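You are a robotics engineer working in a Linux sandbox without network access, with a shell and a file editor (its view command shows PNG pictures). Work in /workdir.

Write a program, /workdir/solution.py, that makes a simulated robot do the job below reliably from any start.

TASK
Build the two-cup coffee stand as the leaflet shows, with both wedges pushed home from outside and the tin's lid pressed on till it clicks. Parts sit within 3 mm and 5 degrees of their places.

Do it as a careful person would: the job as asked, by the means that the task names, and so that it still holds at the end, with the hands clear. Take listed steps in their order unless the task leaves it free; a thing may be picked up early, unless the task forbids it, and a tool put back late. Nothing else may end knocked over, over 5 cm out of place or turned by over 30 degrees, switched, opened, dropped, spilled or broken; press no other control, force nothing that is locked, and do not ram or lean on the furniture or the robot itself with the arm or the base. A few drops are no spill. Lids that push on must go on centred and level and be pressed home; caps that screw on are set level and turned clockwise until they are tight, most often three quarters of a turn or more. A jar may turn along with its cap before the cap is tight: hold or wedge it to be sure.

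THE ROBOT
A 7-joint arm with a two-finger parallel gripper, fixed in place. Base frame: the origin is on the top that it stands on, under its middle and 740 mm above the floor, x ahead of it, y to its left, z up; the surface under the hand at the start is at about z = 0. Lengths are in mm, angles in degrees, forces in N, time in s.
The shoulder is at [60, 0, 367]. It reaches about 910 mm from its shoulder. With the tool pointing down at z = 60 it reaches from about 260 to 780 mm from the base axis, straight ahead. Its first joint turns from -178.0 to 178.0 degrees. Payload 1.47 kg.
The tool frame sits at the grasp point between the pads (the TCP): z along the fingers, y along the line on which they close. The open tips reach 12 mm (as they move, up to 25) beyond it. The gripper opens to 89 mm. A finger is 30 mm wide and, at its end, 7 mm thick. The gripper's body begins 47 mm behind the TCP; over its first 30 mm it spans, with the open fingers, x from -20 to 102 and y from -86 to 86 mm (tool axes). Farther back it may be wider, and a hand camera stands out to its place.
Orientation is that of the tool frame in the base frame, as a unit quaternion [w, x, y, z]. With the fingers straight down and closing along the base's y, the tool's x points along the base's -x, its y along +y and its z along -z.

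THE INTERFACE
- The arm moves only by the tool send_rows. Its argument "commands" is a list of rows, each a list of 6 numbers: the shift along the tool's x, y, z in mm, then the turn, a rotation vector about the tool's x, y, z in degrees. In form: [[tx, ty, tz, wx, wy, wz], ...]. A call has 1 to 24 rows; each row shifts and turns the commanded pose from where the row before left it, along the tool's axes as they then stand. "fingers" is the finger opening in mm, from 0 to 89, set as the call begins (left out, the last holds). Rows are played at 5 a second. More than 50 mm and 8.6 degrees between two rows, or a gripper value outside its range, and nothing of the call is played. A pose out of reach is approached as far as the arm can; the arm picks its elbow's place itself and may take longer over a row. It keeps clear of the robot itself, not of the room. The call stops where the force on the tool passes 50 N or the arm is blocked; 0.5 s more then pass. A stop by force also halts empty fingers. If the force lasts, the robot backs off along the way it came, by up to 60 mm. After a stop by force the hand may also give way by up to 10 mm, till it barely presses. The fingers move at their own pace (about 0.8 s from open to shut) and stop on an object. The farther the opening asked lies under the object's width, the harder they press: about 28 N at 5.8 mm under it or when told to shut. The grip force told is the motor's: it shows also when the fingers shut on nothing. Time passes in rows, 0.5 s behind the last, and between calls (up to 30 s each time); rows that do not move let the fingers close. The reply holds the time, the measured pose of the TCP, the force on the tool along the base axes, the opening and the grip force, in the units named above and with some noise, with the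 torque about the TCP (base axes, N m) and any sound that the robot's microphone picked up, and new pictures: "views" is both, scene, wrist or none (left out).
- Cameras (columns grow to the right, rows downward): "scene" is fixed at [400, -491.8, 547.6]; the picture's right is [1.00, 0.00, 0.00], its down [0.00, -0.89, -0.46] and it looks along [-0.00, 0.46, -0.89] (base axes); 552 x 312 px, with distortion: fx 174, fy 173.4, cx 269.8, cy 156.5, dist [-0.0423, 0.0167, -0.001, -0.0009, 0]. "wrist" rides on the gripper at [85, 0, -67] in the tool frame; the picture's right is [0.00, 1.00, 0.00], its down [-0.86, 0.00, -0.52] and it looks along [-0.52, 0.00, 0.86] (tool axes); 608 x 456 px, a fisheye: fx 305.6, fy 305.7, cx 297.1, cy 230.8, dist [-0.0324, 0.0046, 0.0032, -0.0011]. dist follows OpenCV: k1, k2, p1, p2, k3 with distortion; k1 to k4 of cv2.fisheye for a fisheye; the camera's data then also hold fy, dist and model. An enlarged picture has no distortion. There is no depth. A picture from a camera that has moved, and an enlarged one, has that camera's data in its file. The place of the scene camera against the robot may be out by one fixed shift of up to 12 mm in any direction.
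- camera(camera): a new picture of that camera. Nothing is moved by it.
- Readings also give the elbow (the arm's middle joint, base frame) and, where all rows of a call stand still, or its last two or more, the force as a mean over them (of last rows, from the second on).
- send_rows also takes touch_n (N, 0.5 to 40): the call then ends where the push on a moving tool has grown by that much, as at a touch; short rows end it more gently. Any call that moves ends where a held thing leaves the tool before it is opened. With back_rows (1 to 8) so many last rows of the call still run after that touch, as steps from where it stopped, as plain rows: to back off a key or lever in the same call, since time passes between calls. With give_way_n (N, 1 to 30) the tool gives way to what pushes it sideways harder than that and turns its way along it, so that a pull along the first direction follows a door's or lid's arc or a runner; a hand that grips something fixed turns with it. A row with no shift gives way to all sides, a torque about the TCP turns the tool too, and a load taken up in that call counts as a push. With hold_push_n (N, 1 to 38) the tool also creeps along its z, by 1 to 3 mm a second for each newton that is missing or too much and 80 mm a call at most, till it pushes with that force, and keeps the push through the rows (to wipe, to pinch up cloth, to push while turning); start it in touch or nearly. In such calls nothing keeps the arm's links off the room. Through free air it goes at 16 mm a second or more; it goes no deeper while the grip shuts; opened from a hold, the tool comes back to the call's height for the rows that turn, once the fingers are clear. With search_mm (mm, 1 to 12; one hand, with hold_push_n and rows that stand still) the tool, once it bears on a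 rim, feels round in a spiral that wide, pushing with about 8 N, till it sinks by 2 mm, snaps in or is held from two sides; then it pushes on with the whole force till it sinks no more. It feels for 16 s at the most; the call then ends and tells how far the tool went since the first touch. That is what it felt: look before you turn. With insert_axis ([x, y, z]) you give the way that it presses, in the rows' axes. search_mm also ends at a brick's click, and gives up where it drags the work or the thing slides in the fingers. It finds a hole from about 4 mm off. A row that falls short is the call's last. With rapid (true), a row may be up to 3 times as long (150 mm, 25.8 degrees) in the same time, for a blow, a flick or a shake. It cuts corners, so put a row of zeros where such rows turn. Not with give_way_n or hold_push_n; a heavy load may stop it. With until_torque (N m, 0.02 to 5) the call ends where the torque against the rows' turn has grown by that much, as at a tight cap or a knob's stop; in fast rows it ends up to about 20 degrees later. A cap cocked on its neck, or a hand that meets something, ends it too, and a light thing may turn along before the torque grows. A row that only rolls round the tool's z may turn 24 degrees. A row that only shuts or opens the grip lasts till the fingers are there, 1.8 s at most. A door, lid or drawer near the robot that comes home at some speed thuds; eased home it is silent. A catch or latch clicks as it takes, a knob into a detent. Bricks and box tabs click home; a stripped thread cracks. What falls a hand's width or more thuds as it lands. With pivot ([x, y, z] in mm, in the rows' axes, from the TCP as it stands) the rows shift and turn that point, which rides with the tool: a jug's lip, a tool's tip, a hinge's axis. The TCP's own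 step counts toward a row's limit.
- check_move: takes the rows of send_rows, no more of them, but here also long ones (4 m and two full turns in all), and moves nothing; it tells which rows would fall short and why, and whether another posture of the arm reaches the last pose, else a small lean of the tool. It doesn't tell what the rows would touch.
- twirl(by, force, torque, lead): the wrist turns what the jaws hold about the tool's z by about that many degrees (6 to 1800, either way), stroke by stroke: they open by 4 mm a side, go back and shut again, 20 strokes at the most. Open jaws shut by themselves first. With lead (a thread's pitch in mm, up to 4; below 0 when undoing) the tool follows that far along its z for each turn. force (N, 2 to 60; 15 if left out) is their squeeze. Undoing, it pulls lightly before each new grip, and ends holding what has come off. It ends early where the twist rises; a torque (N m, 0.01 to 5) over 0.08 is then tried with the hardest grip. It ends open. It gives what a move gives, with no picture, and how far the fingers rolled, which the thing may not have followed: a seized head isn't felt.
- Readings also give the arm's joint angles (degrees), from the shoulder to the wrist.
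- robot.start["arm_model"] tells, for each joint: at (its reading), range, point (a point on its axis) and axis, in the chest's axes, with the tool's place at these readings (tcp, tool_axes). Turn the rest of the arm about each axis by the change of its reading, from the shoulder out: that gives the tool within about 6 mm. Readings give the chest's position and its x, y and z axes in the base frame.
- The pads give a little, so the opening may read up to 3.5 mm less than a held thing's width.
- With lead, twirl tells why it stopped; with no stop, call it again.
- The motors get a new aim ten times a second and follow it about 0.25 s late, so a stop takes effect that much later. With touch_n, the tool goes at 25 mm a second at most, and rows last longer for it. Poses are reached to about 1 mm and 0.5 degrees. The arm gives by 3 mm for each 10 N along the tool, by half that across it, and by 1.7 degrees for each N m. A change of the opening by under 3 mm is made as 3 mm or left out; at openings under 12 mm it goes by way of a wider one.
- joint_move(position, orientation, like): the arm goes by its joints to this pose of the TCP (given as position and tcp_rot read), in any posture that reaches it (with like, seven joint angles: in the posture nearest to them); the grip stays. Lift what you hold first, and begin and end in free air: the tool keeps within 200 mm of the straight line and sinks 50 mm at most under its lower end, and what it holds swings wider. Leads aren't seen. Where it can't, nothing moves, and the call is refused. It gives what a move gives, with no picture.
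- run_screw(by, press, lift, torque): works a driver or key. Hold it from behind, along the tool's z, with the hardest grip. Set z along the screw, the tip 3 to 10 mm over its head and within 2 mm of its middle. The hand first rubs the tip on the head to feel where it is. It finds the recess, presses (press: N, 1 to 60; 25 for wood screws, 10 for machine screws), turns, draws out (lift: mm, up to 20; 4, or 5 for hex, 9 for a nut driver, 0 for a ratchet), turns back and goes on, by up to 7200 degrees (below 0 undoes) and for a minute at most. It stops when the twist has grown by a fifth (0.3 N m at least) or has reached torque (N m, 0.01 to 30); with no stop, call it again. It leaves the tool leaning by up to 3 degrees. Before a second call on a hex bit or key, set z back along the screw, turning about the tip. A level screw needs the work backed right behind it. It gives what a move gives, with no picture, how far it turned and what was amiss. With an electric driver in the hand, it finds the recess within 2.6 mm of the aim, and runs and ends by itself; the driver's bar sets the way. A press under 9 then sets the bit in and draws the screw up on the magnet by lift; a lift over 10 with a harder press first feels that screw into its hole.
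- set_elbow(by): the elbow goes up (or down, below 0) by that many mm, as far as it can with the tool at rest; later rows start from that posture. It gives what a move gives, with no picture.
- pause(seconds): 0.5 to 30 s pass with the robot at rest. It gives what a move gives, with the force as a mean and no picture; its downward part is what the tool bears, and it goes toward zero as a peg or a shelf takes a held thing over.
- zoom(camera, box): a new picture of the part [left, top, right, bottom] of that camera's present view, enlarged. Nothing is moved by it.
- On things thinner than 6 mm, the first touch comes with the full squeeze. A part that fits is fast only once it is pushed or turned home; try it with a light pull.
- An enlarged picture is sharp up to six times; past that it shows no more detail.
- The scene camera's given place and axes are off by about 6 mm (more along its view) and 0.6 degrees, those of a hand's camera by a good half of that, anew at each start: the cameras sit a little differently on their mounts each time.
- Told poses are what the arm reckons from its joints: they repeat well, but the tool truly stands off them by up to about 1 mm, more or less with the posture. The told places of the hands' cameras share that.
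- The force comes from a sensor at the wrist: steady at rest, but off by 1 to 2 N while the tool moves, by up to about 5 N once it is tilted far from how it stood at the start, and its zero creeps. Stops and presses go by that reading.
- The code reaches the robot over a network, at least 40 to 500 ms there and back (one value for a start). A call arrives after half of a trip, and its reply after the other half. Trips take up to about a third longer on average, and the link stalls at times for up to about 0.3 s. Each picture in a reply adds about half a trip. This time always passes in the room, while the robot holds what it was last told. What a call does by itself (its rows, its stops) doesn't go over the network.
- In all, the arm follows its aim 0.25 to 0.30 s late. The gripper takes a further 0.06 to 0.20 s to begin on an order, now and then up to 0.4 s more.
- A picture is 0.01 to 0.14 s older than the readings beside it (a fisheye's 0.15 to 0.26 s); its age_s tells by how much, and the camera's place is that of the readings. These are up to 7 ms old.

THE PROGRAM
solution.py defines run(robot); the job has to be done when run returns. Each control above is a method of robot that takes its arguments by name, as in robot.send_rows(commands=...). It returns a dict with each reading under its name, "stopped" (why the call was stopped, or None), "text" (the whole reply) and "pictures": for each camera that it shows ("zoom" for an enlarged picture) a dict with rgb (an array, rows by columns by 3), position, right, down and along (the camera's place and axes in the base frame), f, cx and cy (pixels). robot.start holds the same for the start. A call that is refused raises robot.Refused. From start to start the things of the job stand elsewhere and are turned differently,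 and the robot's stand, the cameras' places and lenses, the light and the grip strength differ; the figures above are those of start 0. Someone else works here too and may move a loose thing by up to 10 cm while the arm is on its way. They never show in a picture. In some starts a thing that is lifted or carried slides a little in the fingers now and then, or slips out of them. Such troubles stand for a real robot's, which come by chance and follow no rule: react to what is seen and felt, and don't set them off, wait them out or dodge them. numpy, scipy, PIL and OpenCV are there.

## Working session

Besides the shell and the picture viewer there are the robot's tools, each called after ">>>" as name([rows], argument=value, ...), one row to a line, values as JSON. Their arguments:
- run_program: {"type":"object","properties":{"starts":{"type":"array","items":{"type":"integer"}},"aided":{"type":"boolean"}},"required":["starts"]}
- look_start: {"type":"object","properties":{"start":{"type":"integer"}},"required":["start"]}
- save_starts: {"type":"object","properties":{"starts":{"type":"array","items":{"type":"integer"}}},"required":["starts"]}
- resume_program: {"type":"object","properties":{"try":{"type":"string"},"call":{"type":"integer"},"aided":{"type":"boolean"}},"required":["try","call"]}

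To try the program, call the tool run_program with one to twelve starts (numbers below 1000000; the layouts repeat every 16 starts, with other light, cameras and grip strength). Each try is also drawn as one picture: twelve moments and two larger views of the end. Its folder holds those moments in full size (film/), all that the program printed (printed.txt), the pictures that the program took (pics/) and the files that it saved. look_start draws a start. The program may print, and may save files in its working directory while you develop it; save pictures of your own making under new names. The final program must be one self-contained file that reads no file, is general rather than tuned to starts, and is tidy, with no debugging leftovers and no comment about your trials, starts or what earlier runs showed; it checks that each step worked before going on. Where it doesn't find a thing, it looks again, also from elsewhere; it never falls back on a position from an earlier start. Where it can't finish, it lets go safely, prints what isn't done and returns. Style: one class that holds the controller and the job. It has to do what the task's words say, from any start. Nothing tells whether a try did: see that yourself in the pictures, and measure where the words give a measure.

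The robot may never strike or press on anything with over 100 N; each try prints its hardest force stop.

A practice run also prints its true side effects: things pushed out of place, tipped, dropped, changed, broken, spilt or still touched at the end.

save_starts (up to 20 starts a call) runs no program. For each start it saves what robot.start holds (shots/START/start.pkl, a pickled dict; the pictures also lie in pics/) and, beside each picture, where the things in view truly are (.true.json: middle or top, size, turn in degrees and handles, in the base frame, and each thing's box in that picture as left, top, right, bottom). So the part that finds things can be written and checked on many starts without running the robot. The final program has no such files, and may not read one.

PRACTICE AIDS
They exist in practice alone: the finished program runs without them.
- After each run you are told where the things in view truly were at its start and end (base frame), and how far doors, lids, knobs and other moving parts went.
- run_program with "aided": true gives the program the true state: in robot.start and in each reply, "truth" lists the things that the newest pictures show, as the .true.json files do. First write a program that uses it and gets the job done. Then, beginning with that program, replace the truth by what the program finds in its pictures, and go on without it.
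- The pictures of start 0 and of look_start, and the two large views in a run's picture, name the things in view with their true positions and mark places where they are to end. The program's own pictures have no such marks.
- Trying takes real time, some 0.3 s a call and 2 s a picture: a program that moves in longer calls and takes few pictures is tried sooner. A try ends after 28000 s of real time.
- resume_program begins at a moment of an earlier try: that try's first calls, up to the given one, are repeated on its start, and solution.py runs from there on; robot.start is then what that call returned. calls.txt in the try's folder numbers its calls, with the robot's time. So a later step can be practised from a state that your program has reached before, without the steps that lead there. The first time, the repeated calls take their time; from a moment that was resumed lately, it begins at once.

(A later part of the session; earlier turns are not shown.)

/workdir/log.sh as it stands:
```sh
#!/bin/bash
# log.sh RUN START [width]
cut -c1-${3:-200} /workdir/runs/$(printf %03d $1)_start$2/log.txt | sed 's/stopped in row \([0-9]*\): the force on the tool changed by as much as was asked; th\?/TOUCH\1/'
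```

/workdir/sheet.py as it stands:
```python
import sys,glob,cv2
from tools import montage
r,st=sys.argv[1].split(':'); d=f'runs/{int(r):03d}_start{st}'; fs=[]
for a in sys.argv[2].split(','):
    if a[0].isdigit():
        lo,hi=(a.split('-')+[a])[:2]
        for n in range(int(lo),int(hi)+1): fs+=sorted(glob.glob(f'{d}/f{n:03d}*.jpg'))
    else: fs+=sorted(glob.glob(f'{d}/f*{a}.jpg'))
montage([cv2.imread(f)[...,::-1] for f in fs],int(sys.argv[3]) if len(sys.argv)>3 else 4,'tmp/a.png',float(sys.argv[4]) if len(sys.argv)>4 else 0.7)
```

```bash
cd /workdir && ./log.sh 35 18 220 | sed -n '/== 1 dish/,/trouble 443/p' | head -120
```

```text
== 1 dish: call 106 t 147.9 cpu 36
 grip dish #52 lean 0 yaw 62 spin 30 room 16.4
 v35 dish ok 0.92 at [ 300.2 -629.1    0.     1.8   -0.     0. ] d [-1.1 -0.3  0.   0.  -0.   0. ] TRUE[-0.2  0.1  0.5] y t0/0
 v36 dish ok 0.68 at [ 300.2 -629.2    0.     1.8   -0.     0. ] d [-0.1 -0.1  0.   0.   0.  -0. ] TRUE[-0.2  0.2  0.5] y t0/0
 v37 held dish 0.81 0.81 at [ 297.8 -260.    72.6   30.4   -0.3    0.2] d [ 0.1 -0.6 -0.1 -0.   0.   0.2] TRUE[-0.8  0.1 -0.1] y t0/0
 v38 base ok 0.79 at [ 315.4 -250.3   27.8    0.3    0.     0. ] d [-0.5 -0.5 -0.   0.   0.  -0. ]
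   #129 t181.8 send_ {'touch_n': 4} p[297.9, -260.6, 48.0] F[-0.3, 0.0, -0.1] w69.1/20.7 q[-49, 20, 0, 152, -3, 8, 44] TOUCH5 
  before press [ 0.12 -0.31 -0.14  0.08  0.11  0.01]
   #130 t183.2 send_ {'touch_n': 4} p[298.1, -260.8, 48.0] F[-0.4, 0.2, 0.3] w69.1/20.4 q[-49, 20, 0, 152, -2, 8, 44] TOUCH4 
  after press [ 0.23 -0.52 -0.14  0.08  0.03  0.15]
 v39 dish ok 0.97 at [ 297.6 -260.9   24.6   30.3   -0.1    0.2] d [-0.2 -0.5  0.1  0.2 -0.1  0. ] TRUE[-0.6 -0.1 -0.1] y t0/0
  SEATED dish [-0.2 -0.5  0.1  0.2 -0.1  0. ] nominal [ 0.09 -0.51  0.12] []
== 2 clear: call 136 t 189.8 cpu 38
 grip wedge #0 lean 0 yaw -94 spin None room 18.4
 v40 wedge ok 0.94 at [ 199.8 -315.9   -0.    86.2   -0.    -0. ] d [ 0.2 -0.6 -0.  -0.   0.   0. ] TRUE[-0.5 -0.3  0.1] y0 t0/0
 v41 wedge ok 0.95 at [ 200.1 -315.6   -0.    86.3    0.     0. ] d [ 0.3 -0.3 -0.   0.   0.   0. ] TRUE[-0.8 -0.6  0.1] y0 t0/0
 spot [ 279.33 -510.18    0.     86.25    0.      0.  ] 0.2
 v42 held wedge 0.86 0.86 at [ 278.6 -510.    85.5   86.1    0.1    0. ] d [ 0.2  0.2 -0.3 -0.   0.2  0. ] TRUE[-1.3 -0.2  0.6] y0 t0/0
   #155 t221.5 send_ {'touch_n': 3} p[278.3, -517.8, 27.8] F[-0.6, -0.1, 0.0] w13.9/21.2 q[-68, 46, 1, 104, -1, 30, -153] TOUCH7 
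 grip wedge #474 lean 12 yaw 124 spin None room 10.4
 v43 wedge ok 0.92 at [  82.6 -173.8   -0.   -56.4   -0.     0. ] d [ 0.9 -0.2 -0.  -0.  -0.   0. ] TRUE[-0.3  0.3  0.1] y-1 t0/0
 v44 wedge ok 0.96 at [  82.8 -174.1   -0.   -56.3    0.     0. ] d [ 0.3 -0.1  0.   0.   0.   0. ] TRUE[-0.4  0.6  0.1] y-1 t0/0
 spot [ 114.34 -511.51    0.    -56.32    0.      0.  ] 0.2
 v45 held wedge 0.93 0.93 at [ 124.2 -525.8   82.1  -56.4   -0.    -0.3] d [-0.   0.  -0.2 -0.   0.   0. ] TRUE[-1.9  0.2 -0. ] y-1 t0/0
   #178 t257.9 send_ {'touch_n': 3} p[126.9, -529.4, 29.0] F[-0.4, -0.5, -0.1] w9.9/20.7 q[-79, 47, -3, 99, -4, 44, -21] TOUCH6 
== 3 cup: call 183 t 264.2 cpu 40
 v46 dish ok 0.98 at [ 296.9 -169.8   24.9    0.4    0.1    0.3] d [-0.1  0.5 -0.  -0.   0.   0. ] TRUE[ 0.1 -0.1 -0.4] y t0/0
 grip cup #0 lean 0 yaw 4 spin 0 room 15.3
 v47 cup ok 0.76 at [  92.9 -438.1    0.     5.8   -0.     0. ] d [ 0.7 -0.5  0.   0.  -0.   2.2] TRUE[-0.5  0.2 -0. ] y-2 t0/0
 v48 cup ok 0.70 at [  93.3 -437.8    0.     5.1   -0.     0. ] d [ 0.4  0.2  0.  -0.  -0.  -0.8] TRUE[-0.9 -0.3 -0. ] y-1 t0/0
 v49 held cup 0.67 0.77 at [ 297.5 -170.    84.5    0.4   -1.4    0.1] d [-0.1 -0.2 -0.   0.   0.1  1.4] TRUE[-1.3  0.1 -0.2] y0 t0/1
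 v50 dish ok 0.96 at [ 296.5 -169.3   24.9    0.3    0.1    0.3] d [-0.5  1.  -0.   0.  -0.  -0. ] TRUE[ 0.5 -0.7 -0.4] y t0/0
   #208 t298.1 send_ {'touch_n': 4} p[297.3, -170.0, 80.9] F[-0.5, 0.0, -0.8] w56.1/20.9 q[-37, 6, 1, 164, -6, 12, 148] TOUCH10 
  before press [ 0.45  0.07  1.6   0.1  -0.01  0.  ]
   #210 t300.5 send_ {'touch_n': 4} p[297.2, -170.0, 80.1] F[-0.3, 0.1, 0.3] w56.1/21.1 q[-37, 6, 1, 163, -6, 11, 148] TOUCH4 
  after press [ 0.35 -0.13 -0.1   0.1  -0.01  0.  ]
 v51 cup ok 0.89 at [ 295.8 -170.5   29.1   -0.2   -0.    -0.4] d [-0.9 -0.6  1.1 -0.4 -0.  -0.5] TRUE[ 0.6  0.3 -1.1] y0 t0/0
  SEATED cup [-0.9 -0.6  1.1 -0.4 -0.  -0.5] nominal [-1.19 -0.09  1.46] []
== 4 cup: call 216 t 307.2 cpu 41
 v52 dish ok 0.96 at [ 297.7 -260.8   24.6   30.3   -0.1    0.2] d [ 0.2  0.1 -0.  -0.  -0.  -0. ] TRUE[-0.7 -0.2 -0.1] y t0/0
 grip cup #0 lean 0 yaw -22 spin 0 room 22.5
 v53 cup ok 0.80 at [ 151.4 -596.8    0.   -23.    -0.     0. ] d [-1.4  0.3  0.   0.  -0.  -0.6] TRUE[-0.8 -0.3 -0. ] y0 t0/0
 v54 cup ok 0.84 at [ 151.5 -596.8    0.   -22.8    0.     0. ] d [ 0.2  0.  -0.   0.   0.   0.2] TRUE[-0.9 -0.2 -0. ] y0 t0/0
 v55 held cup 0.77 0.83 at [ 299.6 -260.    84.3    0.5   -1.2    0.1] d [-1.3  0.  -0.  -0.  -0.   1.4] TRUE[-1.6  0.1 -0. ] y0 t0/1
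 v56 dish ok 0.92 at [ 297.4 -260.2   24.6   30.3   -0.1    0.2] d [ 0.2  0.7 -0.   0.   0.   0. ] TRUE[-0.4 -0.8 -0.1] y t0/0
   #241 t342.8 send_ {'touch_n': 4} p[295.7, -260.8, 80.5] F[-0.4, 0.5, -0.2] w56.1/20.5 q[-46, 13, -2, 152, -2, 15, 134] TOUCH10 
  before press [ 0.32  0.31  2.24  0.07 -0.15 -0.24]
   #243 t345.2 send_ {'touch_n': 4} p[296.3, -260.0, 80.4] F[-0.3, 0.1, 0.0] w56.1/20.7 q[-46, 13, -2, 152, -2, 15, 134] TOUCH4 
  after press [ 0.32  0.11  0.34  0.07 -0.15 -0.24]
 v57 cup ok 0.86 at [ 297.  -260.6   27.6    0.     0.1   -0.5] d [-0.4 -0.3 -0.1 -0.5  0.1 -0.3] TRUE[-0.6  0.3  0.3] y0 t0/0
  SEATED cup [-0.4 -0.3 -0.1 -0.5  0.1 -0.3] nominal [-0.47 -0.17  0.04] []
== 5 tin: call 249 t 351.8 cpu 43
 grip tin #39 lean 0 yaw 50 spin 30 room 25.0
 v58 tin ok 0.89 at [ 189.7 -447.8    0.     4.5   -0.     0. ] d [ 0.  -0.4  0.   0.  -0.  -0.1]
 v59 tin ok 0.79 at [ 189.4 -447.2    0.     4.5   -0.     0. ] d [-0.2  0.6  0.   0.   0.   0. ]
 v60 held tin 0.85 0.85 at [ 291.8 -375.8   72.5   30.3   -0.     0.2] d [ 0.2 -0.3 -0.2  0.  -0.   0.2]
 v61 base ok 0.99 at [ 315.1 -250.2   27.8    0.3    0.     0. ] d [-0.3  0.1  0.   0.   0.  -0. ]
   #272 t381.3 send_ {'touch_n': 4} p[292.4, -377.0, 74.4] F[-0.4, 0.3, 0.1] w52.4/21.1 q[-58, 25, 0, 134, 0, 22, 47] TOUCH8 
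  before press [ 0.19 -0.67  0.38 -0.02 -0.1   0.03]
   #273 t382.8 send_ {'touch_n': 8} p[292.4, -377.1, 74.4] F[-0.4, 0.4, 0.3] w52.4/20.9 q[-58, 25, 0, 134, 0, 22, 47] TOUCH4 
  after press [ 0.02 -0.66  0.38 -0.02  0.02  0.13]
 v62 tin ok 0.97 at [ 291.6 -376.4   20.5   30.4    0.1    0.5] d [-0.2  0.   0.7  0.5  0.1  0.1]
  SEATED tin [-0.2  0.   0.7  0.5  0.1  0.1] nominal [-0.17 -0.07  0.75] []
== 6 scoop: call 279 t 389.3 cpu 44
 grip scoop #0 lean 0 yaw 90 spin 0 room 24.7
 v63 scoop ok 0.80 at [445.  -16.8   5.    0.1   0.   -0. ] d [-0.7 -0.7 -0.  -0.  -0.  -0.3] TRUE[-0.1 -0.2 -0.3] y0 t0/0
 v64 scoop ok 0.89 at [445.3 -16.7   5.   -0.    0.   -0. ] d [ 0.3  0.1  0.  -0.  -0.  -0.2] TRUE[-0.4 -0.3 -0.3] y0 t0/0
 v65 held scoop 0.69 0.90 at [ 356.  -375.6   74.3    0.3   -0.2    1.5] d [ 1.8 -2.   0.6  0.2 -0.   1.5] TRUE[-0.9  1.1 -1.6] y0 t0/2
 v66 base ok 0.83 at [ 314.8 -250.1   27.8    0.3    0.     0. ] d [-0.3  0.1  0.   0.   0.   0. ]
   #302 t424.1 send_ {'touch_n': 4} p[358.0, -373.6, 112.3] F[-0.5, 0.5, 0.5] w16.7/21.1 q[-41, 23, -9, 128, 5, 29, 35] TOUCH13 
  before press [-0.34 -0.2   1.03  0.01  0.17 -0.08]
   #303 t425.5 send_ {'touch_n': 6} p[358.2, -373.8, 112.2] F[-0.6, 0.4, 0.3] w16.7/20.4 q[-41, 23, -9, 128, 5, 29, 35] TOUCH4 
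  after press [-0.15 -0.4   0.93  0.01  0.17 -0.08]
 v67 scoop ok 0.63 at [ 363.7 -374.9    9.8   -0.1   -0.     0. ] d [ 8.2  0.9 -0.   0.  -0.  -0.4] TRUE[-4.8 -1.1 -1.1] y0 t5/0
  SEATED scoop [ 8.2  0.9 -0.   0.  -0.  -0.4] nominal [ 8.19  0.92 -0.  ] []
 grip scoop #0 lean 0 yaw 90 spin 0 room 19.1
 v68 scoop ok 0.58 at [ 363.6 -375.6    9.8   -0.5   -0.     0. ] d [-0.1 -0.7  0.  -0.  -0.  -0.4] TRUE[-4.7 -0.3 -1.1] y1 t5/0
 v69 scoop ok 0.50 at [ 363.6 -375.6    9.8   -0.7   -0.     0. ] d [ 0.   0.1 -0.  -0.  -0.  -0.2] TRUE[-4.7 -0.4 -1.1] y1 t5/0
 v70 held scoop 0.77 0.89 at [ 355.  -375.6   74.     0.3    0.3    1. ] d [ 1.5 -1.2  0.  -0.1  0.   1.1] TRUE[-1.4  0.6 -2.3] y0 t1/1
 v71 base MISS 0.32 at [ 315.2 -250.2   27.8    0.3    0.     0. ] d [ 0.4 -0.1 -0.   0.   0.   0. ]
   #329 t454.9 send_ {'touch_n': 4} p[357.9, -373.8, 131.9] F[-0.5, 0.5, 0.7] w16.7/20.4 q[-50, 20, -2, 128, -1, 32, 39] TOUCH3 
   #332 t458.1 send_ {'touch_n': 4} p[358.0, -374.2, 131.7] F[-0.2, 0.4, 0.5] w16.7/21.4 q[-50, 20, -2, 127, -1, 32, 39] TOUCH3 
   #335 t461.3 send_ {'touch_n': 4} p[359.0, -374.9, 131.6] F[-0.3, 0.3, 0.3] w16.7/21.2 q[-49, 20, -2, 127, -1, 32, 39] TOUCH3 
   #338 t464.5 send_ {'touch_n': 4} p[358.7, -373.9, 131.4] F[-0.3, 0.4, 0.3] w16.7/20.8 q[-49, 20, -2, 127, 0, 32, 39] TOUCH3 
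   #341 t467.8 send_ {'touch_n': 4} p[358.9, -374.2, 131.5] F[-0.3, 0.3, 0.3] w16.7/20.7 q[-49, 20, -2, 127, 0, 32, 39] TOUCH3 
   #344 t471.1 send_ {'touch_n': 4} p[357.6, -374.6, 131.4] F[-0.3, 0.3, 0.3] w16.7/20.8 q[-49, 20, -2, 127, 0, 32, 39] TOUCH3 
   #347 t474.4 send_ {'touch_n': 4} p[357.6, -374.4, 131.4] F[-0.5, 0.7, 0.3] w16.7/21.0 q[-49, 20, -2, 127, 0, 32, 39] TOUCH4 
   #350 t477.8 send_ {'touch_n': 4} p[358.4, -375.0, 131.3] F[-0.3, 0.5, 0.3] w16.7/21.1 q[-49, 20, -2, 127, 0, 32, 39] TOUCH4 
   #353 t481.1 send_ {'touch_n': 4} p[359.6, -374.5, 131.3] F[-0.3, 0.5, 0.0] w16.7/20.9 q[-49, 20, -2, 127, 0, 32, 39] TOUCH4 
   #356 t484.5 send_ {'touch_n': 4} p[360.1, -373.7, 131.4] F[-0.4, 0.4, 0.2] w16.7/20.8 q[-49, 20, -2, 127, 0, 32, 39] TOUCH3 
   #359 t487.8 send_ {'touch_n': 4} p[359.1, -372.9, 131.3] F[-0.2, 0.3, 0.2] w16.7/20.9 q[-48, 20, -2, 128, 0, 32, 39] TOUCH4 
   #362 t491.1 send_ {'touch_n': 4} p[358.0, -373.3, 131.2] F[-0.3, 0.4, 0.4] w16.7/21.1 q[-48, 20, -3, 128, 0, 32, 39] TOUCH3 
   #365 t494.5 send_ {'touch_n': 4} p[357.3, -372.8, 131.0] F[-0.3, 0.5, 0.6] w16.7/20.6 q[-48, 20, -3, 128, 0, 32, 39] TOUCH4 
   #368 t497.9 send_ {'touch_n': 4} p[356.9, -374.0, 131.2] F[-0.5, 0.6, 0.1] w16.7/21.0 q[-48, 20, -3, 128, 0, 32, 38] TOUCH4 
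   #371 t501.2 send_ {'touch_n': 4} p[357.3, -375.5, 131.0] F[-0.3, 0.6, -0.1] w16.7/20.8 q[-48, 20, -3, 127, 0, 32, 38] TOUCH4 
   #374 t504.6 send_ {'touch_n': 4} p[358.0, -376.1, 131.0] F[-0.5, 0.6, 0.2] w16.7/20.9 q[-48, 20, -3, 127, 0, 32, 38] TOUCH4 
   #377 t507.9 send_ {'touch_n': 4} p[357.9, -376.0, 130.8] F[-0.3, 0.5, 0.3] w16.7/21.1 q[-48, 20, -3, 127, 0, 32, 38] TOUCH3 
   #380 t511.2 send_ {'touch_n': 4} p[358.9, -375.9, 131.0] F[-0.4, 0.8, 0.2] w16.7/20.7 q[-48, 20, -3, 127, 0, 32, 38] TOUCH4 
TROUBLE 380 511.2 the scoop does not go in | t: 511.2 position: [358.9, -375.9, 131.0] tcp_rot: [0.009, 0.709, -0.705, 0.005] force: [-0.4, 0.8, 0.2] moment: [-0.08, -0.06, 0.0] gripper_width: 16.7 finger_force: 20.7 joi
Trying again, since the scoop does not go in.
 v72 held scoop 0.73 0.90 at [ 355.6 -372.4   74.7    0.3   -0.2    2.8] d [ 0.9 -2.1  0.1 -0.   0.   2.7] TRUE[-1.5  2.2 -2.9] y0 t1/3
 v73 base MISS 0.33 at [ 315.1 -250.1   27.8    0.3    0.     0. ] d [ 0.3 -0.  -0.   0.  -0.   0. ]
   #392 t525.9 send_ {'touch_n': 4} p[358.2, -373.2, 131.1] F[-0.7, 0.4, 0.4] w16.7/21.1 q[-49, 19, -2, 130, -4, 28, 43] TOUCH3 
   #395 t529.2 send_ {'touch_n': 4} p[358.4, -373.2, 131.1] F[-0.3, 0.5, 0.5] w16.7/20.3 q[-49, 19, -2, 130, -4, 28, 43] TOUCH3 
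   #398 t532.4 send_ {'touch_n': 4} p[359.0, -372.2, 130.8] F[-0.6, 0.6, 0.4] w16.7/20.6 q[-49, 19, -2, 130, -4, 28, 43] TOUCH3 
   #401 t535.5 send_ {'touch_n': 4} p[359.0, -371.8, 130.7] F[-0.5, 0.5, 0.3] w16.7/20.7 q[-48, 19, -2, 130, -4, 28, 43] TOUCH3 
   #404 t538.7 send_ {'touch_n': 4} p[358.1, -372.2, 130.5] F[-0.5, 0.8, 0.4] w16.7/21.0 q[-48, 19, -2, 130, -4, 28, 43] TOUCH3 
   #407 t541.9 send_ {'touch_n': 4} p[357.5, -372.0, 130.5] F[-0.6, 0.5, 0.2] w16.7/20.7 q[-48, 19, -2, 130, -4, 28, 43] TOUCH3 
   #410 t545.0 send_ {'touch_n': 4} p[357.8, -373.5, 130.5] F[-0.5, 0.5, 0.1] w16.7/21.3 q[-48, 19, -2, 130, -4, 28, 43] TOUCH3 
   #413 t548.2 send_ {'touch_n': 4} p[357.9, -373.5, 130.4] F[-0.5, 0.7, 0.3] w16.7/20.6 q[-48, 19, -2, 130, -4, 28, 42] TOUCH3 
   #416 t551.4 send_ {'touch_n': 4} p[359.6, -373.7, 130.1] F[-0.3, 0.5, 0.3] w16.7/20.7 q[-48, 20, -2, 129, -4, 28, 43] TOUCH3 
   #419 t554.5 send_ {'touch_n': 4} p[359.8, -372.4, 129.9] F[-0.3, 0.2, 0.2] w16.7/20.9 q[-48, 19, -3, 130, -4, 28, 43] TOUCH3 
   #422 t557.7 send_ {'touch_n': 4} p[359.0, -371.6, 130.1] F[-0.5, 0.7, 0.2] w16.7/20.6 q[-48, 19, -3, 130, -4, 28, 43] TOUCH3 
   #425 t560.8 send_ {'touch_n': 4} p[357.9, -370.8, 129.9] F[-0.6, 0.7, 0.2] w16.7/20.5 q[-48, 19, -3, 130, -4, 28, 43] TOUCH3 
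   #428 t564.0 send_ {'touch_n': 4} p[356.7, -371.3, 129.9] F[-0.3, 0.8, 0.0] w16.7/20.9 q[-48, 19, -3, 130, -4, 28, 42] TOUCH3 
   #431 t567.2 send_ {'touch_n': 4} p[356.4, -372.4, 129.5] F[-0.5, 0.5, -0.1] w16.7/20.9 q[-48, 19, -3, 130, -4, 28, 42] TOUCH3 
   #434 t570.3 send_ {'touch_n': 4} p[357.0, -373.2, 129.2] F[-0.4, 0.6, 0.1] w16.7/20.4 q[-48, 19, -3, 130, -4, 28, 42] TOUCH3 
   #437 t573.6 send_ {'touch_n': 4} p[357.6, -374.4, 129.3] F[-0.4, 0.4, 0.3] w16.7/20.7 q[-48, 20, -3, 130, -3, 28, 42] TOUCH3 
   #440 t576.9 send_ {'touch_n': 4} p[358.0, -374.7, 129.5] F[-0.6, 0.7, 0.8] w16.7/20.8 q[-48, 20, -3, 129, -3, 28, 42] TOUCH3 
   #443 t580.0 send_ {'touch_n': 4} p[358.5, -374.1, 129.1] F[-0.5, 0.4, 0.3] w16.7/21.0 q[-47, 20, -3, 129, -3, 28, 42] TOUCH2 
```

```bash
cd /workdir && ./log.sh 35 26 220 | sed -n '/== 2 clear/,/TROUBLE/p' | head -120
```

```text
== 2 clear: call 134 t 189.0 cpu 37
 grip wedge #0 lean 0 yaw -107 spin None room 16.5
 v40 wedge ok 0.96 at [ 200.7 -195.8   -0.    73.1   -0.     0. ] d [ 0.3 -0.7 -0.   0.   0.  -0.2] TRUE[-0.7 -1.   0.1] y0 t0/0
 v41 wedge ok 0.96 at [ 200.5 -195.6    0.    73.1    0.     0. ] d [ 0.1  0.3  0.  -0.   0.  -0. ] TRUE[-0.4 -1.2  0.1] y0 t0/0
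 spot [ 277.03 -509.76    0.     73.09    0.      0.  ] 0.2
 v42 held wedge 0.87 0.87 at [ 276.8 -509.9   84.8   72.9    0.     0.2] d [-0.2 -0.  -0.2 -0.   0.2 -0. ] TRUE[ 0.2 -0.8  0.4] y0 t0/0
   #153 t221.2 send_ {'touch_n': 3} p[274.4, -517.9, 27.6] F[-0.1, 0.4, 0.4] w14.0/24.1 q[-67, 46, 0, 104, 0, 30, -140] TOUCH7 
 grip wedge #480 lean 22 yaw 112 spin None room 10.8
 v43 wedge ok 0.95 at [ 127.8 -144.6   -0.   -67.7   -0.    -0. ] d [ 1.1  0.9 -0.  -0.  -0.   0.2] TRUE[0.3 0.1 0.1] y0 t0/0
 v44 wedge ok 0.93 at [ 127.8 -144.3    0.   -67.7   -0.    -0. ] d [-0.3  0.1  0.   0.  -0.   0. ] TRUE[ 0.3 -0.2  0.1] y0 t0/0
 spot [ 109.44 -456.12    0.   -157.67    0.      0.  ] 0.4
 v45 held wedge 0.88 0.88 at [  79.6 -467.9   78.8 -157.7    0.     0. ] d [ 0.2 -0.1 -0.2 -0.   0.1  0.2] TRUE[ 0.9 -0.3  0.3] y0 t0/0
   #176 t258.7 send_ {'touch_n': 3} p[85.4, -466.4, 30.6] F[-0.4, -0.1, 0.5] w10.1/24.9 q[-95, 39, 2, 116, 31, 38, 38] TOUCH7 
== 3 cup: call 181 t 265.4 cpu 39
 v46 dish ok 0.98 at [ 297.  -169.    24.6   30.    -0.1    0.2] d [ 1.   0.5 -0.   0.   0.   0. ] TRUE[ 0.  -0.9 -0.1] y t0/0
 grip cup #0 lean 0 yaw 10 spin 0 room 24.3
 v47 cup ok 0.80 at [ 177.9 -497.6    0.     9.6   -0.     0. ] d [-0.5 -0.1  0.  -0.  -0.  -0.7] TRUE[ 1.4 -0.7 -0. ] y0 t0/0
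 v48 cup ok 0.79 at [ 178.2 -497.5    0.     9.8   -0.    -0. ] d [ 0.4  0.   0.  -0.  -0.   0.2] TRUE[ 1.1 -0.7 -0. ] y0 t0/0
 v49 held cup 0.62 0.70 at [ 297.8 -170.2   84.3   -0.    -1.7    0.1] d [-0.6  0.7  0.1  0.  -0.   1.7] TRUE[-0.5 -0.7 -0. ] y5 t0/2
 v50 dish ok 0.97 at [ 295.7 -169.    24.6   30.    -0.1    0.2] d [-0.1  1.1 -0.   0.   0.   0. ] TRUE[ 1.3 -1.  -0.1] y t0/0
   #206 t300.6 send_ {'touch_n': 4} p[294.8, -170.1, 81.9] F[-0.4, 0.4, 0.3] w55.6/23.7 q[-38, 6, 1, 164, -6, 12, 150] TOUCH9 
  before press [-0.54  0.35  2.45  0.12 -0.01 -0.22]
   #208 t303.1 send_ {'touch_n': 4} p[294.8, -169.6, 81.9] F[0.2, 0.1, -0.1] w55.6/24.4 q[-37, 6, 1, 164, -6, 11, 150] TOUCH4 
  after press [-0.03 -0.05  0.65  0.01 -0.12 -0.22]
 v51 cup ok 0.91 at [ 295.  -169.8   27.5    5.    -0.1   -0.5] d [-1.1  0.  -0.2 -0.5 -0.1  5. ] TRUE[ 0.5 -0.5  0.5] y1 t0/1
  SEATED cup [-1.1  0.  -0.2 -0.5 -0.1  5. ] nominal [-1.45  0.84 -0.12] []
 grip cup #0 lean 0 yaw 5 spin 0 room 17.8
 v52 cup ok 0.91 at [ 295.3 -170.    27.5    5.2   -0.1   -0.5] d [ 0.2 -0.3 -0.   0.  -0.   0.2] TRUE[ 0.2 -0.3  0.5] y1 t0/1
 v53 cup ok 0.88 at [ 295.3 -169.9   27.5    5.2   -0.1   -0.5] d [ 0.   0.2  0.   0.  -0.   0. ] TRUE[ 0.2 -0.4  0.5] y1 t0/1
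 v54 held cup 0.81 0.81 at [ 297.2 -171.1   85.3   -0.    -1.7   -0.1] d [-0.1 -0.3  0.2 -0.  -0.   1.8] TRUE[0.1 0.1 1. ] y0 t0/2
 v55 dish ok 0.95 at [ 295.8 -169.4   24.6   30.    -0.1    0.2] d [-0.1 -0.4  0.   0.   0.   0. ] TRUE[ 1.2 -0.5 -0.1] y t0/0
   #236 t338.0 send_ {'touch_n': 4} p[296.8, -169.9, 81.2] F[-0.3, 0.3, 0.1] w56.0/24.5 q[-37, 6, 1, 163, -6, 12, 149] TOUCH9 
  before press [0.16 0.3  2.23 0.19 0.06 0.19]
   #238 t340.6 send_ {'touch_n': 4} p[296.4, -170.5, 81.0] F[0.4, 0.4, -0.2] w56.0/24.8 q[-37, 6, 1, 163, -6, 12, 149] TOUCH4 
  after press [-0.14 -0.5   1.03  0.18 -0.05  0.19]
 v56 cup ok 0.88 at [ 294.4 -170.4   28.6    0.1   -0.2   -0.5] d [-1.7 -0.4  0.9 -0.5 -0.2  0.1] TRUE[ 1.1  0.2 -0.6] y1 t0/1
  SEATED cup [-1.7 -0.4  0.9 -0.5 -0.2  0.1] nominal [-2.07  0.23  1.  ] []
== 4 cup: call 244 t 347.6 cpu 42
 v57 dish ok 0.97 at [ 296.9 -260.    24.4   30.    -0.1    0.2] d [ 0.4  0.5 -0.   0.   0.   0.1] TRUE[0.1 0.  0.1] y t0/0
 grip cup #0 lean 0 yaw 30 spin 0 room 25.0
 v58 cup ok 0.83 at [ 134.  -608.6    0.    30.2   -0.    -0. ] d [-1.2  1.8  0.   0.  -0.  -0.2] TRUE[ 1.  -0.1 -0. ] y0 t0/0
 v59 cup ok 0.85 at [ 134.3 -608.5    0.    30.    -0.    -0. ] d [ 0.3 -0.1  0.   0.  -0.  -0.2] TRUE[ 0.7 -0.2 -0. ] y0 t0/0
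 v60 held cup 0.79 0.82 at [ 299.1 -260.3   85.1   -0.1   -1.9   -0. ] d [-0.9  0.6  0.  -0.   0.   1.8] TRUE[-0.7  0.2  0.3] y0 t0/2
 v61 dish ok 0.96 at [ 296.5 -259.9   24.4   30.    -0.1    0.2] d [ 0.1  0.7 -0.   0.   0.   0. ] TRUE[ 0.5 -0.   0.1] y t0/0
   #269 t385.0 send_ {'touch_n': 4} p[295.7, -260.0, 81.8] F[0.1, 0.5, 0.0] w56.0/24.0 q[-46, 13, -2, 152, -3, 16, 135] TOUCH10 
  before press [ 0.32  0.09  2.56 -0.11 -0.16 -0.07]
   #271 t387.5 send_ {'touch_n': 4} p[295.4, -260.7, 81.8] F[0.2, 0.4, -0.1] w56.0/24.4 q[-46, 13, -2, 152, -3, 16, 135] TOUCH4 
  after press [ 0.02 -0.51  0.96 -0.11 -0.27 -0.07]
 v62 cup ok 0.87 at [ 295.4 -261.    28.4   -0.1   -0.2   -0.5] d [-1.1 -0.7  0.8 -0.5 -0.2 -0.1] TRUE[ 1.2 -0.3 -0.3] y0 t0/1
  SEATED cup [-1.1 -0.7  0.8 -0.5 -0.2 -0.1] nominal [-1.05 -0.34  0.78] []
== 5 tin: call 277 t 394.5 cpu 44
 grip tin #39 lean 0 yaw 45 spin 30 room 25.0
 v63 tin ok 0.90 at [ 154.5 -384.3    0.    -0.1   -0.     0. ] d [-0.2  0.4  0.   0.  -0.   0. ]
 v64 tin ok 0.67 at [ 154.4 -384.1    0.    -0.1   -0.     0. ] d [-0.1  0.2  0.   0.   0.   0. ]
 v65 held tin 0.98 0.98 at [ 290.5 -376.8   73.6   30.    -0.3    0.2] d [ 0.3 -0.3 -0.2 -0.  -0.   0.3]
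 v66 base ok 0.99 at [ 314.5 -250.6   27.8   -0.    -0.     0. ] d [ 0.1  0.   0.   0.  -0.  -0. ]
   #300 t426.4 send_ {'touch_n': 4} p[290.9, -377.2, 75.0] F[0.2, 0.3, 0.1] w53.6/24.1 q[-55, 24, -3, 134, 3, 21, 44] TOUCH8 
  before press [-0.14 -0.57  0.52  0.11  0.19 -0.02]
   #301 t427.8 send_ {'touch_n': 8} p[290.8, -377.2, 75.0] F[0.0, 0.3, 0.2] w53.6/24.6 q[-55, 24, -3, 134, 3, 21, 44] TOUCH4 
  after press [-0.22 -0.52  0.52  0.11  0.19 -0.02]
 v67 tin ok 1.00 at [ 290.3 -377.6   20.5   30.     0.     0.2] d [-0.6 -0.8  0.7  0.2  0.   0. ]
  SEATED tin [-0.6 -0.8  0.7  0.2  0.   0. ] nominal [-0.1  -1.01  0.75] []
== 6 scoop: call 307 t 434.4 cpu 45
 grip scoop #0 lean 0 yaw 90 spin 0 room 24.7
 v68 scoop ok 0.88 at [444.7 -17.6   5.   -0.2   0.   -0. ] d [ 0.1 -0.9  0.  -0.   0.  -0.1] TRUE[ 0.2  0.6 -0.3] y0 t0/0
 v69 scoop ok 0.95 at [444.6 -17.7   5.   -0.3   0.   -0. ] d [-0.1 -0.1  0.  -0.   0.  -0.1] TRUE[ 0.3  0.7 -0.3] y0 t0/0
 v70 held scoop 0.34 0.87 at [ 355.5 -375.9   78.3   -0.2   -0.3    2.7] d [ 3.  -5.   0.6  0.3  0.   2.6] TRUE[-0.2  0.6 -1.6] y0 t2/3
 v71 base ok 0.86 at [ 314.5 -250.5   27.8   -0.    -0.     0. ] d [-0.   0.2  0.   0.   0.  -0. ]
  before press [-0.07 -0.3   0.17  0.01  0.11  0.12]
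   #331 t472.9 send_ {'touch_n': 6} p[357.6, -373.6, 108.4] F[0.3, -0.3, -0.1] w16.7/24.6 q[-41, 23, -10, 128, 4, 27, 37] TOUCH5 
  after press [ 0.57 -0.46  0.17  0.02  0.03  0.2 ]
 v72 scoop ok 0.61 at [ 362.5 -376.4    9.8   -0.3    0.2    0.3] d [ 8.1  0.1 -0.   0.3  0.2 -0.2] TRUE[-3.8  0.8 -1.1] y0 t5/0
  SEATED scoop [ 8.1  0.1 -0.   0.3  0.2 -0.2] nominal [ 8.09  0.06 -0.03] []
 grip scoop #0 lean 0 yaw 90 spin 0 room 20.0
 v73 scoop ok 0.59 at [ 362.2 -376.6    9.8   -2.6    0.2    0.3] d [-0.3 -0.2 -0.   0.  -0.  -2.3] TRUE[-3.5  1.1 -1.1] y3 t5/0
 v74 scoop ok 0.55 at [ 362.4 -376.5    9.8   -2.6    0.2    0.3] d [ 0.3  0.1  0.   0.  -0.  -0. ] TRUE[-3.8  1.  -1.1] y3 t5/0
 v75 held scoop 0.80 0.88 at [ 353.5 -376.3   74.1   -0.     0.3    1.3] d [ 1.4 -1.  -0.  -0.2  0.   1.3] TRUE[ 0.1  1.5 -1.3] y0 t1/1
 v76 base MISS 0.29 at [ 314.5 -250.3   27.8   -0.    -0.     0. ] d [-0.   0.1 -0.  -0.  -0.   0. ]
   #357 t503.5 send_ {'touch_n': 4} p[357.7, -376.2, 131.9] F[0.2, 0.0, -0.1] w16.7/25.2 q[-49, 20, -2, 127, -1, 32, 40] TOUCH3 
   #360 t507.0 send_ {'touch_n': 4} p[357.8, -375.9, 132.0] F[0.3, 0.0, -0.2] w16.7/25.3 q[-49, 20, -2, 127, 0, 32, 40] TOUCH4 
   #363 t510.3 send_ {'touch_n': 4} p[357.5, -376.1, 132.1] F[0.1, 0.2, 0.4] w16.7/25.1 q[-49, 20, -2, 127, 0, 32, 40] TOUCH3 
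   #366 t513.6 send_ {'touch_n': 4} p[357.9, -376.3, 131.9] F[0.4, -0.2, -0.1] w16.7/25.0 q[-49, 20, -2, 127, 0, 32, 40] TOUCH2 
   #369 t517.0 send_ {'touch_n': 4} p[357.6, -375.6, 131.9] F[-0.1, 0.6, 2.0] w16.7/24.9 q[-49, 20, -2, 127, 0, 32, 40] TOUCH3 
   #372 t520.4 send_ {'touch_n': 4} p[356.6, -376.0, 132.0] F[0.3, -0.1, -0.1] w16.7/24.9 q[-49, 20, -2, 127, 0, 32, 39] TOUCH3 
   #375 t523.7 send_ {'touch_n': 4} p[356.9, -376.3, 131.9] F[0.2, -0.1, -0.3] w16.7/25.5 q[-49, 20, -3, 127, 0, 32, 39] TOUCH3 
   #378 t527.2 send_ {'touch_n': 4} p[357.1, -376.5, 131.9] F[0.4, 0.1, -0.2] w16.7/24.9 q[-49, 20, -3, 127, 0, 32, 39] TOUCH3 
   #381 t530.6 send_ {'touch_n': 4} p[358.2, -376.2, 131.9] F[0.3, -0.2, -0.3] w16.7/24.8 q[-49, 20, -3, 127, 0, 32, 39] TOUCH3 
   #384 t534.0 send_ {'touch_n': 4} p[357.7, -375.3, 131.8] F[0.2, -0.1, -0.2] w16.7/24.9 q[-48, 20, -3, 127, 0, 32, 39] TOUCH3 
   #387 t537.3 send_ {'touch_n': 4} p[358.3, -375.0, 131.6] F[0.4, -0.2, -0.2] w16.7/24.9 q[-48, 20, -3, 127, 0, 32, 39] TOUCH3 
   #390 t540.8 send_ {'touch_n': 4} p[356.9, -374.9, 131.5] F[0.1, -0.1, 0.1] w16.7/25.3 q[-48, 20, -3, 128, 0, 32, 39] TOUCH3 
   #393 t544.2 send_ {'touch_n': 4} p[356.9, -374.6, 131.8] F[0.3, 0.0, 0.2] w16.7/24.9 q[-48, 20, -3, 128, 0, 32, 39] TOUCH4 
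   #396 t547.7 send_ {'touch_n': 4} p[356.1, -375.1, 131.6] F[0.2, 0.0, 0.7] w16.7/25.0 q[-48, 20, -3, 128, 0, 32, 39] TOUCH4 
   #399 t551.2 send_ {'touch_n': 4} p[355.8, -376.6, 131.4] F[0.2, 0.1, -0.1] w16.7/25.4 q[-48, 20, -3, 127, 0, 32, 39] TOUCH3 
   #402 t554.6 send_ {'touch_n': 4} p[357.2, -377.5, 131.4] F[0.2, -0.1, -0.2] w16.7/24.9 q[-48, 20, -3, 127, 0, 32, 39] TOUCH3 
   #405 t558.1 send_ {'touch_n': 4} p[357.0, -377.2, 131.6] F[0.2, -0.1, -0.2] w16.7/24.6 q[-48, 20, -3, 127, 0, 32, 39] TOUCH3 
   #408 t561.5 send_ {'touch_n': 4} p[358.4, -377.2, 131.4] F[0.2, -0.1, -0.1] w16.7/24.8 q[-48, 20, -3, 127, 0, 32, 39] TOUCH4 
TROUBLE 408 561.5 the scoop does not go in | t: 561.5 position: [358.4, -377.2, 131.4] tcp_rot: [-0.009, -0.704, 0.71, -0.005] force: [0.2, -0.1, -0.1] moment: [-0.02, 0.02, -0.01] gripper_width: 16.7 finger_force: 24.8 
```

```bash
cd /workdir && grep -n '"scoop"' tmp/src_032/a_geometry.py; grep -n "def release" -A10 tmp/src_032/d_job.py; for f in runs/0{28,29,30,31,32,35}_start*/log.txt; do echo $f $(grep -E "^ v[0-9]+ (held )?scoop" $f | sed -E 's/.* (held scoop|scoop (ok|MISS)) [0-9. ]*at \[[^]]*\] d (\[[^]]*\])(.*)/\1 \3\4;/' | sed -n '3,4p' | tr -s ' '); done
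```

```text
244:    "scoop": solid([lathe((5, 0), (5, 81), sides=24),
275:    "full parts rack": [("parts rack", pose()), ("rail", pose()), ("scoop", pose(70, -112, -7)),
287:    ("scoop", pose(40, -126, -18)), ("lid", pose(-24, -126, 48)),
303:    "scoop": Record(depth=18, inside=14, lead=0, push=6),
331:    elif kind == "scoop":
178:    def release(self):
179-        """Lets go, and takes the hand back along the fingers."""
180-        grip, self.held = self.held.grip, None
181-        self.fingers(grip.width + 7)
182-        self.go(self.aim @ pose(z=-25), pace=12)
183-        self.fingers(grip.opening)
184-        self.go(self.within_reach(self.aim @ pose(z=-55)))
185-
186-    def fetch(self, part, grip):
187-        """Sets the part just taken down at a free spot."""
188-        spot = self.free_spot(part, grip)
runs/028_start3/log.txt
runs/029_start1/log.txt
runs/029_start10/log.txt scoop ok [ 0.88 0.54 0.88 1.11 -0.38 -0.02] (0.2s); scoop ok [ 0.52 0.12 0.5 0. -0.16 -0.02] (0.2s);
runs/029_start11/log.txt scoop ok [ 0.97 1.01 0.25 0.65 -0.37 -0.01] (0.2s); scoop ok [ 0.33 -0.19 0.43 -0.02 -0.02 0.02] (0.2s);
runs/029_start12/log.txt scoop ok [ 0.54 -0.07 2.8 2.11 -0.29 -0.01] (0.2s); scoop ok [ 0.28 -0.52 0.94 -0.13 -0.18 -0.01] (0.1s);
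runs/029_start4/log.txt scoop ok [ 0.83 1.12 0.58 0.75 -0.19 0.02] (0.2s); scoop ok [ 0.15 -0.94 0.14 -0.01 -0.03 0.01] (0.2s);
runs/029_start5/log.txt
runs/029_start6/log.txt scoop ok [ 0.8 -6.01 0.76 -3.13 -0.36 0.01] (0.2s); scoop ok [ 0.1 -0.12 0.33 0.14 -0.09 -0.01] (0.2s);
runs/029_start7/log.txt scoop ok [ 0.47 -0.48 1.94 1. -0.16 -0.02] (0.2s); scoop ok [ 0.3 -0.36 0.35 -0.05 -0.05 -0.01] (0.2s);
runs/029_start8/log.txt scoop ok [ 1.05 -0.34 2.5 1.73 -0.4 0. ] (0.2s); scoop ok [ 0.47 0.08 -0.39 -0.26 -0.07 0.01] (0.2s);
runs/029_start9/log.txt
runs/030_start7/log.txt
runs/031_start3/log.txt
runs/032_start16/log.txt held scoop [ 1.1 -1.1 0.5 0.2 -0. 1.1] TRUE[-1. 0.4 -1. ] y0 t0/1; scoop ok [-0.4 -1.2 0.1 -1. -0.2 -0. ] TRUE[-0.6 1.1 -1.2] y0 t0/1;
runs/032_start17/log.txt held scoop [ 0.3 -0.5 0.3 0. -0. 0.9] TRUE[-0.4 0.2 -0.5] y0 t0/1; scoop ok [-0.6 -1.3 -0.2 -0.2 -0.1 -0.1] TRUE[ 0.1 1. -0.9] y0 t0/0;
runs/032_start18/log.txt held scoop [ 2.1 -1.8 0.6 0.3 -0. 1.4] TRUE[-1.3 1.2 -1.7] y0 t0/2; scoop ok [ 0.3 -2.7 0.4 -1.3 -0.2 -3.4] TRUE[-0.8 1.7 -1.5] y3 t0/1;
runs/032_start19/log.txt held scoop [ 5. -4. 0.7 0.3 -0. 2.7] TRUE[-0.5 3.5 -4.6] y0 t0/3; scoop ok [ 0.6 6.4 0.2 0.1 1. -3.6] TRUE[-0.9 -2. -1.2] y4 t5/1;
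runs/032_start20/log.txt held scoop [ 2.1 -1.8 0.2 0.2 0. 1.4] TRUE[-0.4 1.2 -1.9] y0 t0/1; scoop ok [ 0.8 -2. 0.3 -0.8 -0.5 -3.6] TRUE[-0.2 1.9 -1.4] y4 t0/1;
runs/032_start21/log.txt held scoop [ 2. -1.9 0.6 0.3 0. 1.4] TRUE[-1.1 0.6 -1.8] y0 t0/1; scoop ok [ 0.3 -1.5 0.1 -0.8 0.3 -0.1] TRUE[-1. 1.2 -1.2] y0 t0/1;
runs/032_start22/log.txt held scoop [ 1.5 -2.7 0.6 0.3 0. 1.9] TRUE[-0.8 1.7 -1.6] y0 t1/2; scoop ok [ 0.8 -2.2 0.3 -0.8 0.5 -3.4] TRUE[-1.2 2.5 -1.3] y4 t1/1;
runs/032_start23/log.txt held scoop [ 1.8 -2.1 0.5 0.3 0. 1.3] TRUE[-0.5 1.8 -2.6] y0 t0/1; scoop ok [-0.1 -1.4 0.2 -0.5 -0.1 0.3] TRUE[-0.8 0.7 -1.3] y0 t0/1;
runs/032_start24/log.txt held scoop [-0.3 -0.3 0.5 0.2 0. 0.9] TRUE[-0.7 -0.1 -0.7] y0 t0/1; scoop ok [ 0. -2. 0.2 -0.4 -0.1 -3.4] TRUE[-0.2 1. -1.3] y3 t0/0;
runs/032_start25/log.txt held scoop [-1.2 0. 0.4 0.2 0. 0.1] TRUE[-0.6 -0.1 0.1] y0 t0/0; scoop ok [ 0.5 -1.8 0.3 -0.8 -0.2 0.1] TRUE[-0.7 1.4 -1.4] y0 t0/1;
runs/035_start16/log.txt held scoop [ 1.9 -2.1 0.4 0.2 0. 1.3] TRUE[-0.3 2.1 -2.4] y0 t0/1; scoop ok [ 0.8 -3.7 0.6 -1.2 -0.5 -1.8] TRUE[-1.5 2.5 -1.7] y2 t0/1;
runs/035_start18/log.txt held scoop [ 1.8 -2. 0.6 0.2 -0. 1.5] TRUE[-0.9 1.1 -1.6] y0 t0/2; scoop ok [ 8.2 0.9 -0. 0. -0. -0.4] TRUE[-4.8 -1.1 -1.1] y0 t5/0;
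runs/035_start20/log.txt held scoop [ 1.7 -1.9 0.3 0.2 0. 1.5] TRUE[ 0.3 2. -2.4] y0 t0/2; scoop ok [ 0.3 -2.1 0.2 -0.7 0.9 -3.7] TRUE[-0.3 2.4 -1.3] y4 t1/1;
runs/035_start21/log.txt scoop ok [-0. 0.1 0.2 -0.1 -0. -0. ] TRUE[-1.2 0.3 -0.5] y31 t89/89; scoop ok [-0. -0. 0.1 0. 0. 0. ] TRUE[-1.3 0.3 -0.5] y31 t89/89;
runs/035_start26/log.txt held scoop [ 3. -5. 0.6 0.3 0. 2.6] TRUE[-0.2 0.6 -1.6] y0 t2/3; scoop ok [ 8.1 0.1 -0. 0.3 0.2 -0.2] TRUE[-3.8 0.8 -1.1] y0 t5/0;
runs/035_start28/log.txt held scoop [ 1.3 -1.3 0.2 0.1 0. 1.2] TRUE[ 0.2 0.9 -1.7] y0 t0/1; scoop ok [ 0.2 -1.1 0.2 -0.6 0.4 -3.4] TRUE[ 0.2 0.9 -1.3] y4 t1/1;
```

```bash
cd /workdir && python sheet.py 35:18 63-70 4 0.6 && ls runs/035_start18 | grep -v pkl | grep -v jpg
```

```text
calls.txt
film
film.png
log.txt
pics
printed.txt
solution.py
```

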